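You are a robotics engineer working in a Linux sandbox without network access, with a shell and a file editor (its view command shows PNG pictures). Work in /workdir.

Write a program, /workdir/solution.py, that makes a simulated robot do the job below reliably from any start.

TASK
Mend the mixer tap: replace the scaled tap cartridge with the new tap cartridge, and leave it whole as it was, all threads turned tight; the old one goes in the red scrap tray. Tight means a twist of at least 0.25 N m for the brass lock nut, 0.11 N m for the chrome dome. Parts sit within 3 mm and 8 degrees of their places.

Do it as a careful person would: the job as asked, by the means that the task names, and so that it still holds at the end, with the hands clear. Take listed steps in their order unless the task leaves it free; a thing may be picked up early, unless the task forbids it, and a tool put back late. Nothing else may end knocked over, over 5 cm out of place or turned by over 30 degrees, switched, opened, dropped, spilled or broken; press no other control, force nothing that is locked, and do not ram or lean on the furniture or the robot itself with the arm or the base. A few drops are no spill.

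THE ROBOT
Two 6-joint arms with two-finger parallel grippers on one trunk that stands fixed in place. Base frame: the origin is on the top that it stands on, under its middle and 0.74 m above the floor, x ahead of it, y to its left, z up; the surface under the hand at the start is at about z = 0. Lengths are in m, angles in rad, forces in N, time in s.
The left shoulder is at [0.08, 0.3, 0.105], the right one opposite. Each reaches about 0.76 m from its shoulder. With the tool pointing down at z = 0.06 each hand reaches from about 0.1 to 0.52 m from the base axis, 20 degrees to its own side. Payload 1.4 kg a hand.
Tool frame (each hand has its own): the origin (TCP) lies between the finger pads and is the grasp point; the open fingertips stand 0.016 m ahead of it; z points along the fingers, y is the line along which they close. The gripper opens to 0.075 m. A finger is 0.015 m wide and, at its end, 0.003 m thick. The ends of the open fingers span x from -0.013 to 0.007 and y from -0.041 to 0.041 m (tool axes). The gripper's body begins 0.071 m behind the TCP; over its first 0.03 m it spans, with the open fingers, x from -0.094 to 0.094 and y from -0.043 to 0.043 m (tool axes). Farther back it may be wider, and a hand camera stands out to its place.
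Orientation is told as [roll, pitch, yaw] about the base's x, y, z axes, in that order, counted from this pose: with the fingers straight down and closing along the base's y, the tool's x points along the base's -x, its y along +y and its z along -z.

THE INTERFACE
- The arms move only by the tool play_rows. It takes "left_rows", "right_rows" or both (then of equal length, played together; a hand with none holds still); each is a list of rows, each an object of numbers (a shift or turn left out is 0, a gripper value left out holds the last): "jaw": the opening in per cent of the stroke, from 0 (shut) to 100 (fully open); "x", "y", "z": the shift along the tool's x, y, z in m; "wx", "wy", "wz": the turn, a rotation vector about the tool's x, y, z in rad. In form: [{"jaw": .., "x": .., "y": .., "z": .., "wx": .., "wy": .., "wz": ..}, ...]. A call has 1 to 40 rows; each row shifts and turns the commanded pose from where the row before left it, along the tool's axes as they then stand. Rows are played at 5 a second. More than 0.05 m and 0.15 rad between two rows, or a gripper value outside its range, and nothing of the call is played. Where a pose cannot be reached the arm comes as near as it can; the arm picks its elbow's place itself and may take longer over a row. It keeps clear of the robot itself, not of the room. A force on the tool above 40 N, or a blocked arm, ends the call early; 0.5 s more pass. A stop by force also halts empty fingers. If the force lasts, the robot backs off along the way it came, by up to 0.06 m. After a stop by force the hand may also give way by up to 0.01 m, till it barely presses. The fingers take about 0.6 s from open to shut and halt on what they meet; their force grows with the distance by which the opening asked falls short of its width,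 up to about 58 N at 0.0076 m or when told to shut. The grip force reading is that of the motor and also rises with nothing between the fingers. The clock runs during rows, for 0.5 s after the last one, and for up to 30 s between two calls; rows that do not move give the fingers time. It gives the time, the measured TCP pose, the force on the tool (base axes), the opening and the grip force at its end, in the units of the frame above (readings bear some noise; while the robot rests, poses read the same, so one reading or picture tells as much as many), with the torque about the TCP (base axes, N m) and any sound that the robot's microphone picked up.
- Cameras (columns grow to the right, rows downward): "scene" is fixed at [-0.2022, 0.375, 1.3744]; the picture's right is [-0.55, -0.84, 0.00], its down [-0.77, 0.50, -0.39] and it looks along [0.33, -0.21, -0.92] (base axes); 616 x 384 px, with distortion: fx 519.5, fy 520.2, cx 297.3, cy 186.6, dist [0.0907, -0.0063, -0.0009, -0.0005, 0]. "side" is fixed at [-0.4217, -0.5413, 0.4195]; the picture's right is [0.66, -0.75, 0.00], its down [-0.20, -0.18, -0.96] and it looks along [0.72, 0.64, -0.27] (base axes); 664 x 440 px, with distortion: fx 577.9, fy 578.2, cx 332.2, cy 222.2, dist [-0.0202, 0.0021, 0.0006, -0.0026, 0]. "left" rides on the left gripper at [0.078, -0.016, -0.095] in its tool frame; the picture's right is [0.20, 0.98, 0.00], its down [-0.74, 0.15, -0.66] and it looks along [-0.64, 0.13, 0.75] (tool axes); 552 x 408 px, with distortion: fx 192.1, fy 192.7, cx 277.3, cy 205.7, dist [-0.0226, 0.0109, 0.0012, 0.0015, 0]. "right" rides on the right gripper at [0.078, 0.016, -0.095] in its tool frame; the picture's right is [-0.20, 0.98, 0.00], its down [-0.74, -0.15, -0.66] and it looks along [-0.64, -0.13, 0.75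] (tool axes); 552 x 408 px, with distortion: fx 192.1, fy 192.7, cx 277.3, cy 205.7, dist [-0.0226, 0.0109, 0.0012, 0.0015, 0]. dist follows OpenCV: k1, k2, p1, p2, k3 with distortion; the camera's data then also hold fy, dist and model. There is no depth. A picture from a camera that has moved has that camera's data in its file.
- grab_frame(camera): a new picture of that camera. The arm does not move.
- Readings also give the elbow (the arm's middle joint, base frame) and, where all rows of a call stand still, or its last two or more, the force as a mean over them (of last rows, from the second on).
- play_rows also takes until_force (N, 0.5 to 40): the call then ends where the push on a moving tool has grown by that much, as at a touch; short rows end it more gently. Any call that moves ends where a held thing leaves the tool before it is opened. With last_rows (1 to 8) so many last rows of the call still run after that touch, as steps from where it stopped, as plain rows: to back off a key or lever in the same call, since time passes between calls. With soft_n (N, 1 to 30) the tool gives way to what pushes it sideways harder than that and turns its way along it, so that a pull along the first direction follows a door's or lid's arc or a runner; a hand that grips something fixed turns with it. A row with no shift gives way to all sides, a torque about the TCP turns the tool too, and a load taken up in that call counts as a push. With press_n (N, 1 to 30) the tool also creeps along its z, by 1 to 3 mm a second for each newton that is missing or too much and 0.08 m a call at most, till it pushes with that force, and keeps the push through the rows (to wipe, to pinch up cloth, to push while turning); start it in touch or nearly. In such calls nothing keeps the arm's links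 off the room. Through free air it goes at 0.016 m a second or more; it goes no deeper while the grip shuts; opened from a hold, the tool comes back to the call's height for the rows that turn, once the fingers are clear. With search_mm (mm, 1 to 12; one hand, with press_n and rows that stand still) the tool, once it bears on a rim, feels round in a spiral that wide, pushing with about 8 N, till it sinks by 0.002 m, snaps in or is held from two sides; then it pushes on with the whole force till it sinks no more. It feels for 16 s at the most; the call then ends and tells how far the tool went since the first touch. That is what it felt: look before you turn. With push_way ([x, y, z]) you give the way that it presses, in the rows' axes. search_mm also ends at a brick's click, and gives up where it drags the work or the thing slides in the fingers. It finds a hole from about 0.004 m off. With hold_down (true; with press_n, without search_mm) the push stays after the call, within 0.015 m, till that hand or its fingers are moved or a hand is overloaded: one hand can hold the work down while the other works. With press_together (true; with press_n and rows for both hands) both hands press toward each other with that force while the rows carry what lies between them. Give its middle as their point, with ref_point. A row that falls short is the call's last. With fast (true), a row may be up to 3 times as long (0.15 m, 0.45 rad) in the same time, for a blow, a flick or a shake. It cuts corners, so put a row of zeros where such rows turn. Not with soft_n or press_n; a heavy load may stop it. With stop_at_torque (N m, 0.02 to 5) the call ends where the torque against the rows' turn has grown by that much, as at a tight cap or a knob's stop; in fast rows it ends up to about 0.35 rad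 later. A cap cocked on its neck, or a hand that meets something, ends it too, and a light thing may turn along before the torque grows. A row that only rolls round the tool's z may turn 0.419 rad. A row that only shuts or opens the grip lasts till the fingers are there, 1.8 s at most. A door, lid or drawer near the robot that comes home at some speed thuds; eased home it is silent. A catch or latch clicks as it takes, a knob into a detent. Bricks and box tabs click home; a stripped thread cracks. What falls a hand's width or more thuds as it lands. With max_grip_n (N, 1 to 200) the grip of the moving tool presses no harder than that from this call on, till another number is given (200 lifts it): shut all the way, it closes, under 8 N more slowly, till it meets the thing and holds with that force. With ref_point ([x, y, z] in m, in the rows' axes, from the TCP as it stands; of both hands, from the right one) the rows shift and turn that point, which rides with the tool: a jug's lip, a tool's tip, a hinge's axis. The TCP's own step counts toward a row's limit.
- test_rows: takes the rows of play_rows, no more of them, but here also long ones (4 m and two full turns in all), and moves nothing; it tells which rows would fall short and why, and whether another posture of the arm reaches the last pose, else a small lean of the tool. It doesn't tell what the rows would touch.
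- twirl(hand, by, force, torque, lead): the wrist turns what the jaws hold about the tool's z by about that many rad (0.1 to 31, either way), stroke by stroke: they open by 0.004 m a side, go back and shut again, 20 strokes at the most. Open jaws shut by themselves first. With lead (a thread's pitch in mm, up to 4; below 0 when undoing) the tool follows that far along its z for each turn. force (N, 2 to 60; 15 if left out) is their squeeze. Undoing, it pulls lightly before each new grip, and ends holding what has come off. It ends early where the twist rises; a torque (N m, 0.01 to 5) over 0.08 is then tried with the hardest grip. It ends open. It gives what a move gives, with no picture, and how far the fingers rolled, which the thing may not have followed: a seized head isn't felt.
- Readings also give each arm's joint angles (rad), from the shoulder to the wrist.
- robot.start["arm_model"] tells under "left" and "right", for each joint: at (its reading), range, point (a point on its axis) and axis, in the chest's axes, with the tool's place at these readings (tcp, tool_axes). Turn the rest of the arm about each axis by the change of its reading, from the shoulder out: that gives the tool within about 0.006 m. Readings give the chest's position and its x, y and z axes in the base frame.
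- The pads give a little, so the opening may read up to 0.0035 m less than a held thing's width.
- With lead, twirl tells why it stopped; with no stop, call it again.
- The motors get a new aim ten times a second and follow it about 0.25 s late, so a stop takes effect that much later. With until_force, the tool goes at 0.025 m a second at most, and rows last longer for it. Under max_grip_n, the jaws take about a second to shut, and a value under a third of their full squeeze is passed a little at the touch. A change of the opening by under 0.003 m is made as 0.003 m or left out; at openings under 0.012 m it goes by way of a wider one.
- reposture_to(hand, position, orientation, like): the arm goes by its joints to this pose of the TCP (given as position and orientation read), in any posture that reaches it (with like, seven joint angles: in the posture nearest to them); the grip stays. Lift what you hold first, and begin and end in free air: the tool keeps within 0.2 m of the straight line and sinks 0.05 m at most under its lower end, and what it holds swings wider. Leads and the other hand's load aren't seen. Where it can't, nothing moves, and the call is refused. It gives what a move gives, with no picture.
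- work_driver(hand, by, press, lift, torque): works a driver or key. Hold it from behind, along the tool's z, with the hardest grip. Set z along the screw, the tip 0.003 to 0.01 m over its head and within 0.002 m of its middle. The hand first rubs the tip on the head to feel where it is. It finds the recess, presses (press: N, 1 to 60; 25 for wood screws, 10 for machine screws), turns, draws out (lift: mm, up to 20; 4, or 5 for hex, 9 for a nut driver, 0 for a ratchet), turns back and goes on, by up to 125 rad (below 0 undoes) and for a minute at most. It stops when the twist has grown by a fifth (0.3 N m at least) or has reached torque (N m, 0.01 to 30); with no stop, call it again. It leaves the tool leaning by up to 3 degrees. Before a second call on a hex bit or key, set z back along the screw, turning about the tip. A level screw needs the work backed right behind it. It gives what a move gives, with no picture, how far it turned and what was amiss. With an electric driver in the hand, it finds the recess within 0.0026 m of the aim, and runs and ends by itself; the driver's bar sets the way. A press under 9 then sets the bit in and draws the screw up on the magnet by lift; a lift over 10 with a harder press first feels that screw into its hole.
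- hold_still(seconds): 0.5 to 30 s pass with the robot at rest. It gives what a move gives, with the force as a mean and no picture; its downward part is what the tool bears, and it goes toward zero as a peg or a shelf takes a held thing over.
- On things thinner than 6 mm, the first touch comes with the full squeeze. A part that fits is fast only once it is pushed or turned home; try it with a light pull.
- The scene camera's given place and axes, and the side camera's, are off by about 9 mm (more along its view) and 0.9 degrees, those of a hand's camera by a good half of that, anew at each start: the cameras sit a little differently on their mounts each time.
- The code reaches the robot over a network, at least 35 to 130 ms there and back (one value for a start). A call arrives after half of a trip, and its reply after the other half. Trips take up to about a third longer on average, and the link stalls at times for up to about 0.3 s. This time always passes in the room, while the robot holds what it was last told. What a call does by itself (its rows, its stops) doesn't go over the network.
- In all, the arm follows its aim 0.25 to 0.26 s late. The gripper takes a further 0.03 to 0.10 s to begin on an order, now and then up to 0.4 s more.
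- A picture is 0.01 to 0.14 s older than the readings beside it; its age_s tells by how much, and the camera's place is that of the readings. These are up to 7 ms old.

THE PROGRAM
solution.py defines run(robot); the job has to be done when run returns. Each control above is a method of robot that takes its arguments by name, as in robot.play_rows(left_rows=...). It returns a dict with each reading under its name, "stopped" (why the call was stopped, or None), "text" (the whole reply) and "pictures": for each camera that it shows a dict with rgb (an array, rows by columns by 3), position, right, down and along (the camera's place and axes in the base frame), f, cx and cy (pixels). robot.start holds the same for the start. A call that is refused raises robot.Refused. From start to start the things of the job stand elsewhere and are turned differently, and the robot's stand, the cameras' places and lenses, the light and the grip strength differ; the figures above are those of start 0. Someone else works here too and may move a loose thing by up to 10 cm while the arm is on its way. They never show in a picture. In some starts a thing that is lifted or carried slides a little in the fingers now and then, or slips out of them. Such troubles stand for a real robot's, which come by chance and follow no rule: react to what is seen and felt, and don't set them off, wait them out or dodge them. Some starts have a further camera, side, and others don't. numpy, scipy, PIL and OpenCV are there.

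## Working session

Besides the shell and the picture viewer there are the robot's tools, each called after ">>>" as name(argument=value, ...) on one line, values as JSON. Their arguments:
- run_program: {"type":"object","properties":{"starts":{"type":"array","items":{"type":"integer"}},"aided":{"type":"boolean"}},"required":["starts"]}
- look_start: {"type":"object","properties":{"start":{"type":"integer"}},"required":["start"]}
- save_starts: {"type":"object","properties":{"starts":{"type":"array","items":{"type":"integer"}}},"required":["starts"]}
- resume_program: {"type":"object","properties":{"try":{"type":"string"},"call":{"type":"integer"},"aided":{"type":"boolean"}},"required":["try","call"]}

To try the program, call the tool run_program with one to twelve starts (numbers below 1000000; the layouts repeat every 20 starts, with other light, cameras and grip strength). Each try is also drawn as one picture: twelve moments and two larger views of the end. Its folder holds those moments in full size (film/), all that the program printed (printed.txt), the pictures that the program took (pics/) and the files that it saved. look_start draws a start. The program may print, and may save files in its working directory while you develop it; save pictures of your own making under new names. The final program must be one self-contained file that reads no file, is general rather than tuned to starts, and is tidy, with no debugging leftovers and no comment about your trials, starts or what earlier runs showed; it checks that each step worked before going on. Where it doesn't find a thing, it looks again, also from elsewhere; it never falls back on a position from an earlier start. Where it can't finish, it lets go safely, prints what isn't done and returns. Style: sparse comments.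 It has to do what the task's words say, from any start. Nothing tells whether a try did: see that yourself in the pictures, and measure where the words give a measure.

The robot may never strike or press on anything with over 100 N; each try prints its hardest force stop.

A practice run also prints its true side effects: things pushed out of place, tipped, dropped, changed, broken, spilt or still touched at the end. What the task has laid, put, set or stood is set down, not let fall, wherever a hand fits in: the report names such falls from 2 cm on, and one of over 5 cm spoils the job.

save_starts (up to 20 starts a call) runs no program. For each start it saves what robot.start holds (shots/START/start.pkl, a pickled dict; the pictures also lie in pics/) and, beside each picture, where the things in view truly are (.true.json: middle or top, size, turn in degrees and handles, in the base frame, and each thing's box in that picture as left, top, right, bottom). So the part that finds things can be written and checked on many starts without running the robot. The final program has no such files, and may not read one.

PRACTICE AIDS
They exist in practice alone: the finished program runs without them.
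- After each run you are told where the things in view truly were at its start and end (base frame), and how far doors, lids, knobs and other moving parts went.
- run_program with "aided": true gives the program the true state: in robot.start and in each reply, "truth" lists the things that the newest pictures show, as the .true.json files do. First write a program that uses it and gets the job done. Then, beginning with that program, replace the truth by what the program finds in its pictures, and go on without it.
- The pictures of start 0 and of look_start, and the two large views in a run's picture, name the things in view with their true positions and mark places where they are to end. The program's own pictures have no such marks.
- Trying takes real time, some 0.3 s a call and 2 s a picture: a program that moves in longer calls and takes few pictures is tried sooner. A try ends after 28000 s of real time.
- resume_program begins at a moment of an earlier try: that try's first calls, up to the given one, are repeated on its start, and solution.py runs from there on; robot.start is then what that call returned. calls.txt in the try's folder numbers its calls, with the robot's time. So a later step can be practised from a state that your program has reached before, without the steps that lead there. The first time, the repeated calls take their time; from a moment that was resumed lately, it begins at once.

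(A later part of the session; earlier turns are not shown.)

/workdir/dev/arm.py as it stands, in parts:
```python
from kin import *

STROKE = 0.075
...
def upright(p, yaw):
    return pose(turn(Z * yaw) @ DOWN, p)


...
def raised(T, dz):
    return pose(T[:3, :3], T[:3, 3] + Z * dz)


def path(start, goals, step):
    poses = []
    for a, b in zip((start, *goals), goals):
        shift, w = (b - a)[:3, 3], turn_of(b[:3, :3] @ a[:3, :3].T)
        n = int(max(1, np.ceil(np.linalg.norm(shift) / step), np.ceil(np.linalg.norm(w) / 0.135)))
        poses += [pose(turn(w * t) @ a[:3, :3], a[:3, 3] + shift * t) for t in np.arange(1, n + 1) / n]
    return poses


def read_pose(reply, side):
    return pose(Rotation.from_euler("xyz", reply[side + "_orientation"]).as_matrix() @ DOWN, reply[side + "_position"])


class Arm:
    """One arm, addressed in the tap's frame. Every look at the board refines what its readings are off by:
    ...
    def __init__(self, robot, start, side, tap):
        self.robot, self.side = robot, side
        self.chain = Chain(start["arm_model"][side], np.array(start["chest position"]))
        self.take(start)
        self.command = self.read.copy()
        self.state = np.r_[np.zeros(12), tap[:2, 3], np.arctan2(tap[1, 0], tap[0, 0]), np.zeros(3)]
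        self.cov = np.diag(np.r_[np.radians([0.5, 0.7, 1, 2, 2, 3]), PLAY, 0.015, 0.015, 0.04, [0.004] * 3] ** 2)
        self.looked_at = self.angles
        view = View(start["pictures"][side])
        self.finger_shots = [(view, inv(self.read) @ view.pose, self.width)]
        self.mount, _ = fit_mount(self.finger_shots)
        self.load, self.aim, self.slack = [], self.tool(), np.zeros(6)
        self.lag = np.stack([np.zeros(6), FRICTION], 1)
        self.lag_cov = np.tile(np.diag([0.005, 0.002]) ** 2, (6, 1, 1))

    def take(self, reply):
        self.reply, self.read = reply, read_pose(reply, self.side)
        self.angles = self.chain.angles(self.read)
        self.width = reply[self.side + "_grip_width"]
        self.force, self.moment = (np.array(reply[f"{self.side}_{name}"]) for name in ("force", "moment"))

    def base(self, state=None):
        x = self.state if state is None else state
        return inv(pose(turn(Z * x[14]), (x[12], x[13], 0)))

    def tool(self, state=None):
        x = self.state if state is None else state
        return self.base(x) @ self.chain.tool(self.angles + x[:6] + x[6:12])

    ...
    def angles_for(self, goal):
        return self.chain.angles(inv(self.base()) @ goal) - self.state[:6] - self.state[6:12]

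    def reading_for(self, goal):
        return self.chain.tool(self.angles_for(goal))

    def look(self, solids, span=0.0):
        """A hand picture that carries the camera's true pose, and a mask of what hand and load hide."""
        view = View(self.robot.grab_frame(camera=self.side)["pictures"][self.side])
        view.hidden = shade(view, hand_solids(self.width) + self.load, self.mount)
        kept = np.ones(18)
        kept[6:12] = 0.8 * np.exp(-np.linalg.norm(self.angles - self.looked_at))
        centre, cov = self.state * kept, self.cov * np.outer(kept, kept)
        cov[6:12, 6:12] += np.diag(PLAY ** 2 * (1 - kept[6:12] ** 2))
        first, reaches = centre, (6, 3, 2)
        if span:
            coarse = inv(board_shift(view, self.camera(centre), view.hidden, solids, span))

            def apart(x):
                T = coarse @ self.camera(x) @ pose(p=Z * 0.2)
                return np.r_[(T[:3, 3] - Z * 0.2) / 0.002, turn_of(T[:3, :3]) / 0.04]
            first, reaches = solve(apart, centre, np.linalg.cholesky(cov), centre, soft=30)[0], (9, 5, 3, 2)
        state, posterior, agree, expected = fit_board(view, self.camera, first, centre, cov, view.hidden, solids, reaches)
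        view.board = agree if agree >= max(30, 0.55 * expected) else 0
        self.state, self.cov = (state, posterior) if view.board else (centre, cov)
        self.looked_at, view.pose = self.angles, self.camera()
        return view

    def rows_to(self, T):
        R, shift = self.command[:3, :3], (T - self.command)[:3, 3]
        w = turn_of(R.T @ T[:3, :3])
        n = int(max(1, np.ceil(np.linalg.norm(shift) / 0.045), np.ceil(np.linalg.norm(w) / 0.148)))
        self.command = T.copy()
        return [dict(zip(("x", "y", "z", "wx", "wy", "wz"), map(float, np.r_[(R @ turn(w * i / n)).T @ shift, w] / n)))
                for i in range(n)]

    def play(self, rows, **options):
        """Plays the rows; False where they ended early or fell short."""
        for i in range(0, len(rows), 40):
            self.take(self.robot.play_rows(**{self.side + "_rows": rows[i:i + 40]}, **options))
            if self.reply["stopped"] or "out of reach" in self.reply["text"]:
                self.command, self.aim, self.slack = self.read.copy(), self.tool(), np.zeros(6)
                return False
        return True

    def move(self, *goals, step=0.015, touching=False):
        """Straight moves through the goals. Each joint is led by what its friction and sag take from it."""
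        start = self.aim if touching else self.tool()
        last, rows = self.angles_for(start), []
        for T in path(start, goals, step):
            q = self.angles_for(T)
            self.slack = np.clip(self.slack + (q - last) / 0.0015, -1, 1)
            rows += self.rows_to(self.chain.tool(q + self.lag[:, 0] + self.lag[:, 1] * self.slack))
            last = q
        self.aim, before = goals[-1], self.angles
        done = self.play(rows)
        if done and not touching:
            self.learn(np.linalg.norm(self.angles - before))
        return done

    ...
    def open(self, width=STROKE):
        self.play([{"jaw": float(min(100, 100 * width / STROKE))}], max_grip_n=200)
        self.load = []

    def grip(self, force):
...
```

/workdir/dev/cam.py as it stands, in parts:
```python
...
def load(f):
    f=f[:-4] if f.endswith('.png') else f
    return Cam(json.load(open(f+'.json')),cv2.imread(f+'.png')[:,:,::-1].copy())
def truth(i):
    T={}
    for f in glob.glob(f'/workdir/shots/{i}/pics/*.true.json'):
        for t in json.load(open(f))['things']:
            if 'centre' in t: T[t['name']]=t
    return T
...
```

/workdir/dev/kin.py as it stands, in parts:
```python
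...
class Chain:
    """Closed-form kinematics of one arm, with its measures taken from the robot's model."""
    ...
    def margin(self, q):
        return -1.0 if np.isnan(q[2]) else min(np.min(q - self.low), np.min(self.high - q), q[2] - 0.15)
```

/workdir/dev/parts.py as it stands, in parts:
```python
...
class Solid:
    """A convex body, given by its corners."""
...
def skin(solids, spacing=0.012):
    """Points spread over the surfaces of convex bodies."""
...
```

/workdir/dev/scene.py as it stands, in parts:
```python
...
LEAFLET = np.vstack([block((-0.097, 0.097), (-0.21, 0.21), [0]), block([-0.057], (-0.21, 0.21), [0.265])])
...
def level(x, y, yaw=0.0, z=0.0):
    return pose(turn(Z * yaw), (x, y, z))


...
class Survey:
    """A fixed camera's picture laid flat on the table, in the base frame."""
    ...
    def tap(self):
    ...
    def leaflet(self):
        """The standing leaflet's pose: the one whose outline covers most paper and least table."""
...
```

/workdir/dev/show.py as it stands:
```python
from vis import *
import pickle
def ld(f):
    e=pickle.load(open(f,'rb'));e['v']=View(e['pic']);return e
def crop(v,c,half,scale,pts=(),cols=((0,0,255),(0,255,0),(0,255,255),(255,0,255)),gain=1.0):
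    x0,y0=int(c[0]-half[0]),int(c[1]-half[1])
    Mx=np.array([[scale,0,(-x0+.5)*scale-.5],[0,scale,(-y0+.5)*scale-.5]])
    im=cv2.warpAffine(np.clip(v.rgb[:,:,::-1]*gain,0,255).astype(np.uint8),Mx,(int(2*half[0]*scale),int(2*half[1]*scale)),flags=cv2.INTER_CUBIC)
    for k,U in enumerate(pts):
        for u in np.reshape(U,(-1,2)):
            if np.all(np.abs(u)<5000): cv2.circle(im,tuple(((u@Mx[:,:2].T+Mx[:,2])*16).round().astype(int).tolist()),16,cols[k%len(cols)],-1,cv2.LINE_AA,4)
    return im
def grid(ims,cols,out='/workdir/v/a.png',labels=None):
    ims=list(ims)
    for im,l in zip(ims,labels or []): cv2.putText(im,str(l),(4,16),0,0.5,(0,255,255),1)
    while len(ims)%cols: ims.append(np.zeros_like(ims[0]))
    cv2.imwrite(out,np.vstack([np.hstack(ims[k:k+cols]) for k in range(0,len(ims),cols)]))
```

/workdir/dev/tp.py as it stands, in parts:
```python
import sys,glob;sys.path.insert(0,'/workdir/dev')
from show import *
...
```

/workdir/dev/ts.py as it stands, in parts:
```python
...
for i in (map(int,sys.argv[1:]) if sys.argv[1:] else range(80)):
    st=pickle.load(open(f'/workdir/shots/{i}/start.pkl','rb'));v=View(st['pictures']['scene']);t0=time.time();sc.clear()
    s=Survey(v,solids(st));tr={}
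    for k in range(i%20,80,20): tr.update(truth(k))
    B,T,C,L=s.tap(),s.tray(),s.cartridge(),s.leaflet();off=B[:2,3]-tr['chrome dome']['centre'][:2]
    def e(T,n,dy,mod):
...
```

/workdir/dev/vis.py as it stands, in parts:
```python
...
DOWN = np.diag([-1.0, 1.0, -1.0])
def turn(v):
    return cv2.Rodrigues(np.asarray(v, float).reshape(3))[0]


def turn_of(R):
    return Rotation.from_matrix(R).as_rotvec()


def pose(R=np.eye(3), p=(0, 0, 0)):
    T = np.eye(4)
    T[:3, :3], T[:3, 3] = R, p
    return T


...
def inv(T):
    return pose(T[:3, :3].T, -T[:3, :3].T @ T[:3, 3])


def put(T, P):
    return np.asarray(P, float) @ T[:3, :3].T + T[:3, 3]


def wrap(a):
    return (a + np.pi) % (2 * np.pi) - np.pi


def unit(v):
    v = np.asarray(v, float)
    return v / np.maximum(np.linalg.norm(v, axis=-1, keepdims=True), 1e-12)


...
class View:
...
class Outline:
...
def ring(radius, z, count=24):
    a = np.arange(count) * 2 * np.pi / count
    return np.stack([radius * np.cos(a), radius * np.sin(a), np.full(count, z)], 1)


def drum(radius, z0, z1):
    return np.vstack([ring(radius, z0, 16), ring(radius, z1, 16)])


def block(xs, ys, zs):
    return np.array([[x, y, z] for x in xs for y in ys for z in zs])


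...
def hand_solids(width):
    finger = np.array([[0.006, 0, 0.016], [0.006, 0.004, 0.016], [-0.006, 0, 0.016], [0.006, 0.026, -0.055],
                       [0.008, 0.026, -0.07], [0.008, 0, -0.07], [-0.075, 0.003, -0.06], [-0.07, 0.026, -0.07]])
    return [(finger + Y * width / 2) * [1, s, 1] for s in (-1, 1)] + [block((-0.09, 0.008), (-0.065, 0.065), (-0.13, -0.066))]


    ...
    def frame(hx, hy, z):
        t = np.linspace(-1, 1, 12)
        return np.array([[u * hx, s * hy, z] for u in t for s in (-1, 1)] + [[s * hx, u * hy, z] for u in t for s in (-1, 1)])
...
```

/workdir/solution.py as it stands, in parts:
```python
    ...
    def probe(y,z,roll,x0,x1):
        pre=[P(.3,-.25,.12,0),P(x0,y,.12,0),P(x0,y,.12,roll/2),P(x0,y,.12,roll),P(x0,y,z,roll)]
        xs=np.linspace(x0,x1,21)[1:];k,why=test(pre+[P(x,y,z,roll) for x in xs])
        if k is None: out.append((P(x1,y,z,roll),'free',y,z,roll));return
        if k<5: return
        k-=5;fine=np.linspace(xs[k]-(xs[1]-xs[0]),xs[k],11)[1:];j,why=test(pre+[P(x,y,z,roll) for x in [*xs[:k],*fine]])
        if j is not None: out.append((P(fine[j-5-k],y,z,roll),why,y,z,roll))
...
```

```bash
cd /workdir
python3 - <<'E'
s=open('/workdir/dev/arm.py').read()
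s=s.replace('''    def reading_for(self, goal):
        return self.chain.tool(self.angles_for(goal))
''','''    def tool_at(self, q):
        return self.base() @ self.chain.tool(q + self.state[:6] + self.state[6:12])

    def reaches(self, q):
        return self.chain.margin(q + self.lag[:, 0]) > 0.025

    def eased(self, T, most=0.7):
        """The pose, with the fingers leaning outward as far as the joints need; None where that doesn't help."""
        axis = unit(np.cross(T[:3, 3] - put(self.base(), self.chain.foot), Z))
        for lean in np.arange(0, most, 0.02):
            leaning = pose(turn(axis * lean) @ T[:3, :3], T[:3, 3])
            if self.reaches(self.angles_for(leaning)):
                return leaning
''')
s=s.replace('''    def rows_to(self, T):
        R, shift = self.command[:3, :3], (T - self.command)[:3, 3]
        w = turn_of(R.T @ T[:3, :3])
        n = int(max(1, np.ceil(np.linalg.norm(shift) / 0.045), np.ceil(np.linalg.norm(w) / 0.148)))
        self.command = T.copy()
        return [dict(zip(("x", "y", "z", "wx", "wy", "wz"), map(float, np.r_[(R @ turn(w * i / n)).T @ shift, w] / n)))
                for i in range(n)]
''','''    def allowed(self, poses):
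        """How many of the poses (40 at most) the robot agrees to pass through, one after the other."""
        commands = [self.chain.tool(self.angles_for(T) + self.lag[:, 0]) for T in poses]
        text = self.robot.test_rows(**{self.side + "_rows": rows_through(self.command, commands)})["text"]
        short = re.search(r"\\(row (\\d+)", text)
        return int(short[1]) - 1 if short else len(poses)
''')
s=s.replace('''def path(start, goals, step):''','''def path(start, goals, step, angle=0.135):''').replace("np.linalg.norm(w) / 0.135","np.linalg.norm(w) / angle")
s=s.replace('''def read_pose(''','''def rows_through(start, poses):
    steps = [inv(a) @ b for a, b in zip((start, *poses), poses)]
    return [dict(zip(("x", "y", "z", "wx", "wy", "wz"), map(float, np.r_[T[:3, 3], turn_of(T[:3, :3])]))) for T in steps]


def read_pose(''')
s=s.replace('''                self.command, self.aim, self.slack = self.read.copy(), self.tool(), np.zeros(6)
                return False
        return True
''','''                self.regain()
                return False
        return True

    def regain(self):
        """After a call that ended early the commanded pose is unknown: name one outright."""
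        T = self.chain.tool(self.angles + self.lag[:, 0])
        angles = Rotation.from_matrix(T[:3, :3] @ DOWN).as_euler("xyz")
        try:
            self.take(self.robot.reposture_to(hand=self.side, position=T[:3, 3].tolist(), orientation=angles.tolist(),
                                              like=list(self.reply[self.side + "_joint angles"])))
        except self.robot.Refused:
            T = self.read
        self.command, self.aim, self.slack = T, self.tool(), np.zeros(6)
''')
s=s.replace('''        last, rows = self.angles_for(start), []
        for T in path(start, goals, step):
            q = self.angles_for(T)
            self.slack = np.clip(self.slack + (q - last) / 0.0015, -1, 1)
            rows += self.rows_to(self.chain.tool(q + self.lag[:, 0] + self.lag[:, 1] * self.slack))
            last = q
        self.aim, before = goals[-1], self.angles
''','''        joints = np.array([self.angles_for(T) for T in (start, *path(start, goals, step))])
        if np.isnan(joints).any():
            return False
        commands = []
        for last, q in zip(joints, joints[1:]):
            self.slack = np.clip(self.slack + (q - last) / 0.0015, -1, 1)
            commands.append(self.chain.tool(q + self.lag[:, 0] + self.lag[:, 1] * self.slack))
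        rows = rows_through(self.command, path(self.command, commands, 0.045, 0.148))
        self.command, self.aim, before = commands[-1], goals[-1], self.angles
''')
s=s.replace("from kin import *","from kin import *\nimport re")
s=s.replace('''        self.play([{"jaw": float(min(100, 100 * width / STROKE))}], max_grip_n=200)
        self.load = []
''','''        self.play([{"jaw": float(min(100, 100 * width / STROKE))}], max_grip_n=200)
''')
s=s.replace("def look(self, solids, span=0.0):","def look(self, solids, load=(), span=0.0):").replace("hand_solids(self.width) + self.load","hand_solids(self.width) + list(load)")
s=s.replace("self.load, self.aim, self.slack = [], self.tool(), np.zeros(6)","self.aim, self.slack = self.tool(), np.zeros(6)")
open('/workdir/dev/arm.py','w').write(s)
E
cat > dev/room.py <<'E'
from parts import *
from functools import lru_cache

POST = [drum(0.049, 0, 0.055), drum(0.03, 0, 0.1),
        np.vstack([ring(0.028, 0.07, 16) - X * 0.003, ring(0.028, 0.57, 16) - X * 0.179])]


def ball(centre, radius):
    return centre + radius * unit(block(*[(-1, 0, 1)] * 3))


def arm_solids(chain, tool):
    """An arm with its hand and its foot plate, in the base frame."""
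    joints = np.vstack([chain.foot * [1, 1, 0], chain.joints(chain.angles(tool)), put(tool, [-0.045, 0, -0.1])])
    return ([np.vstack([ball(a, 0.045), ball(b, 0.045)]) for a, b in zip(joints, joints[1:])] + [foot_plate(chain)]
            + [put(tool, P) for P in hand_solids(STROKE) + [block((0, 0.096), (-0.025, 0.025), (-0.13, -0.08))]])


def foot_plate(chain):
    return block((-0.045, 0.045), (-0.105, 0.105), (0, 0.012)) + chain.foot * [1, 1, 0] * [0.75, 1, 1]


@lru_cache(None)
def hand_skin(millimetres, side):
    camera = block((0.065, 0.097), (0.002, 0.03), (-0.115, -0.08)) * [1, 1 if side == "right" else -1, 1]
    return skin(hand_solids(millimetres / 1000)[:2] + [
        block((-0.096, 0.007), (-0.065, 0.065), (-0.1, -0.061)), camera, block((0, 0.07), (-0.01, 0.01), (-0.135, -0.11)),
        drum(0.035, -0.2, -0.1) - X * 0.045])


class Thing:
    """Something in the room, with its pose in the tap's frame (None while that is unknown or it is in the hand)."""

    def __init__(self, name, solids, place=None):
        self.name, self.solids, self.pose = name, solids, place
        self.bodies = [Solid(P) for P in solids]
        self.low, self.high = np.vstack(solids).min(0) - 0.07, np.vstack(solids).max(0) + 0.07

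    def gap(self, P):
        P = put(inv(self.pose), P)
        P = P[np.all((P > self.low) & (P < self.high), 1)]
        return min(body.gap(P).min(initial=1) for body in self.bodies)

    def placed(self):
        return [] if self.pose is None else [put(self.pose, P) for P in self.solids]


class Planner:
    """Finds poses and ways that keep the hand, its load and the arm clear of the things and of the robot."""

    def __init__(self, arm, idle_solids, things):
        self.arm, self.things = arm, things
        self.robot = [Thing("post", POST, np.eye(4)), Thing("idle arm", idle_solids, np.eye(4))]
        self.foot = Thing("foot", [drum(0.061, 0, 0.14) + arm.chain.foot * [1, 1, 0], foot_plate(arm.chain)], np.eye(4))

    def clearance(self, T, width=STROKE, load=np.zeros((0, 3)), skip=()):
        arm, q = self.arm, None if T is None else self.arm.angles_for(T)
        if T is None or not arm.reaches(q):
            return -1.0
        hand = np.vstack([hand_skin(5 * round(width * 200), arm.side), load])
        joints = arm.chain.joints(q)
        links = np.vstack([np.linspace(a, b, 9) for a, b in zip(joints, joints[1:])])
        read = put(arm.chain.tool(q), hand)
        gaps = [0.03, self.foot.gap(read)] + [min(thing.gap(read), thing.gap(links) - 0.045) for thing in self.robot]
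        hand, links = put(T, hand), put(arm.base(), links)
        return min(gaps + [min(thing.gap(hand), thing.gap(links) - 0.045)
                           for thing in self.things if thing.pose is not None and thing not in skip])

    def column(self, T, low, high, **how):
        """The least clearance on a vertical line through T, from low to high above it."""
        gaps = [self.clearance(T, **how)]
        for dz in np.linspace(low, high, 3):
            if min(gaps) > 0:
                gaps.append(self.clearance(self.arm.eased(raised(T, dz), 0.2), **how))
        return min(gaps)

    def best(self, poses, low, high, **how):
        """The index of the pose with most room and least way to it; None if none has room."""
        def merit(T):
            gap, q = self.column(T, low, high, **how), self.arm.angles_for(T)
            if gap < 0.002:
                return -np.inf
            return min(gap, 0.015) + 0.03 * min(self.arm.chain.margin(q), 0.25) - 0.001 * np.abs(q - self.arm.angles).sum()
        merits = [merit(T) for T in poses]
        return int(np.argmax(merits)) if max(merits, default=-np.inf) > -np.inf else None

    def ways(self, goal, height):
        """Ways to the goal: up, across and down; then higher ones, then detours."""
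        arm, start, dice = self.arm, self.arm.tool(), np.random.default_rng(0)

        def climb(T, z):
            return [arm.eased(P) for P in (T, *path(T, [raised(T, max(0, z - T[2, 3]))], 0.02))]

        for n in range(160):
            z = height + 0.02 * (n if n < 6 else dice.integers(6))
            up, down = climb(start, z), climb(goal, z)[::-1]
            if any(T is None for T in up + down):
                continue
            stops = [arm.angles_for(up[-1]), arm.angles_for(down[0])]
            for _ in range((n >= 6) + (n >= 80)):
                stops.insert(-1, stops[-2] + (stops[-1] - stops[-2]) * dice.uniform(0, 1, 6)
                             + dice.normal(0, (0.15, 0.15, 0.15, 0.1, 0, 0.5)))
            across = [arm.tool_at(q) for a, b in zip(stops, stops[1:])
                      for q in np.linspace(a, b, 2 + int(np.abs((b - a) / (0.05, 0.05, 0.05, 0.1, 0.1, 0.12)).max()))[1:]]
            yield up[1:] + across + down[1:]

    def route(self, goal, height, **how):
        """A way with room to spare that the robot agrees to, or None."""
        start = self.arm.tool()
        ends = [(T[:3, 3], max(self.clearance(self.arm.eased(T), **how), -0.01) - 0.003) for T in (start, goal)]
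        for spare in (0.012, 0.005):
            for way in self.ways(goal, height):
                if all(self.clearance(T, **how) > min(spare, *(gap + 0.25 * np.linalg.norm(T[:3, 3] - p) for p, gap in ends))
                       for T in way[1::2] + way[::2]):
                    samples = way[::-1][::1 + len(way) // 40][::-1]
                    if self.arm.allowed(samples) == len(samples):
                        return way
E
cat > dev/tr.py <<'E'
import sys,glob,time;sys.path.insert(0,'/workdir/dev')
from show import *
from cam import truth
from room import *
for i in range(20):
    st=pickle.load(open(f'/workdir/shots/{i}/start.pkl','rb'));v=View(st['pictures']['scene'])
    ch={s:Chain(st['arm_model'][s],np.array(st['chest position'])) for s in ('left','right')};so={s:arm_solids(ch[s],read_pose(st,s)) for s in ch}
    sv=Survey(v,so['left']+so['right']);tr=truth(i);d=tr['chrome dome'];B=level(*d['centre'][:2],np.radians(d['yaw']-90));off=pose(p=(B-sv.tap())[:3,3])
    for side in sorted(ch,key=lambda s:np.linalg.norm(ch[s].foot-B[:3,3]))[:1+(i in (16,1,7))]:
        a=Arm(None,st,side,B);a.allowed=len
        things=[Thing('leaflet',[LEAFLET],inv(B)@off@sv.leaflet())]
        p=Planner(a,so['left' if side=='right' else 'right'],things)
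        f=put(a.base(),a.chain.foot);y0=np.arctan2(-f[1],-f[0])
        def row(z): return ''.join('#' if g<-.5 else '-' if g<0.002 else str(min(9,int(g*500))) for g in [p.clearance(upright([0,0,z],y0+y)@pose(p=X*.003),0.065) for y in np.radians(np.arange(-140,141,5))])
        t0=time.time();print(f'{i:2d} {side[0]} r{np.hypot(*f[:2]):.3f} spout{np.degrees(wrap(-y0)):5.0f}',row(0.088),row(0.145))
E
python3 dev/tr.py
```

```text
 0 l r0.225 spout -135 ####99999999999999999999999999999999999999999999999999### ####99999999999999999999999999999999999999999999999999###
 1 r r0.228 spout  -95 ###999999999999999999999999999999744479999999997445799### ###999999999999999999999999999999999999999999999999999###
 1 l r0.377 spout   69 ####9999644589999999999999999999999999999999999999999#### ####999999999###############################999999999####
 2 r r0.164 spout  -84 ###489999999999999999999999999999999999999999999999984### ####9999999999999999999999999999999999999999999999999####
 3 r r0.305 spout -106 ####9999999999999999999999999999999999999999999999999#### ####9999999999999999999999999999999999999999999999999####
 4 r r0.218 spout  -38 ###999999999999999999999999999999999999999999999999999### ###999999999999999999999999999999999999999999999999999###
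 5 r r0.153 spout  -44 ##44479999999999999999999999999999999999999999999997444## #######9999999999999999999999999999999999999999999#######
 6 r r0.136 spout  -48 ##-124567654456789999999999999999999999997654556765421-## ############999999999999999999999999999999999############
 7 r r0.245 spout  -83 ###999999999999999999999999999999999778999999999997789### ###999999999999999999999999999999999999999999999999999###
 7 l r0.365 spout   76 ####9999997789999999999999999999999999999999999999999#### ####9999999999999#######################9999999999999####
 8 r r0.243 spout  -27 ###999999999999999999999999999999999999999999999999999### ###999999999999999999999999999999999999999999999999999###
 9 l r0.200 spout -101 ###999999999999999999999999999999999999999999999999999### ###999999999999999999999999999999999999999999999999999###
10 l r0.210 spout -121 ###999999999999999999999999999999999999999999999999999### ###999999999999999999999999999999999999999999999999999###
11 r r0.165 spout  -39 ###489999999999999999999999999999999999999999999999984### ####9999999999999999999999999999999999999999999999999####
12 r r0.192 spout -126 ###999999999999999999999999963236899999998632369999999### ###999999999999999999999999999999999999999999999999999###
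13 r r0.173 spout  -60 ###899999999999999999999999999999999999999999999999998### ###999999999999999999999999999999999999999999999999999###
14 r r0.166 spout  -62 ###599999999999999999999999999999999999999999999999995### ####9999999999999999999999999999999999999999999999999####
15 r r0.250 spout  -53 ###999999999999999999999999999999999999999999999999999### ###999999999999999999999999999999999999999999999999999###
16 r r0.191 spout -129 ###58999999999999999984------1233332-------48999999999### ###69999999999999999999952---35789987642---37999999999###
16 l r0.412 spout   63 ####-----2699999999999999999952---2124799999999999999#### #########################################################
17 l r0.225 spout -112 ####99999999999999999999999999999999999999999999999999### ####99999999999999999999999999999999999999999999999999###
18 l r0.230 spout -134 ####99999999999999999999999999999999999999999999999999### ####99999999999999999999999999999999999999999999999999###
19 r r0.170 spout  -26 ###699999999999999999999999999999999999999999999999996### ###999999999999999999999999999999999999999999999999999###
```

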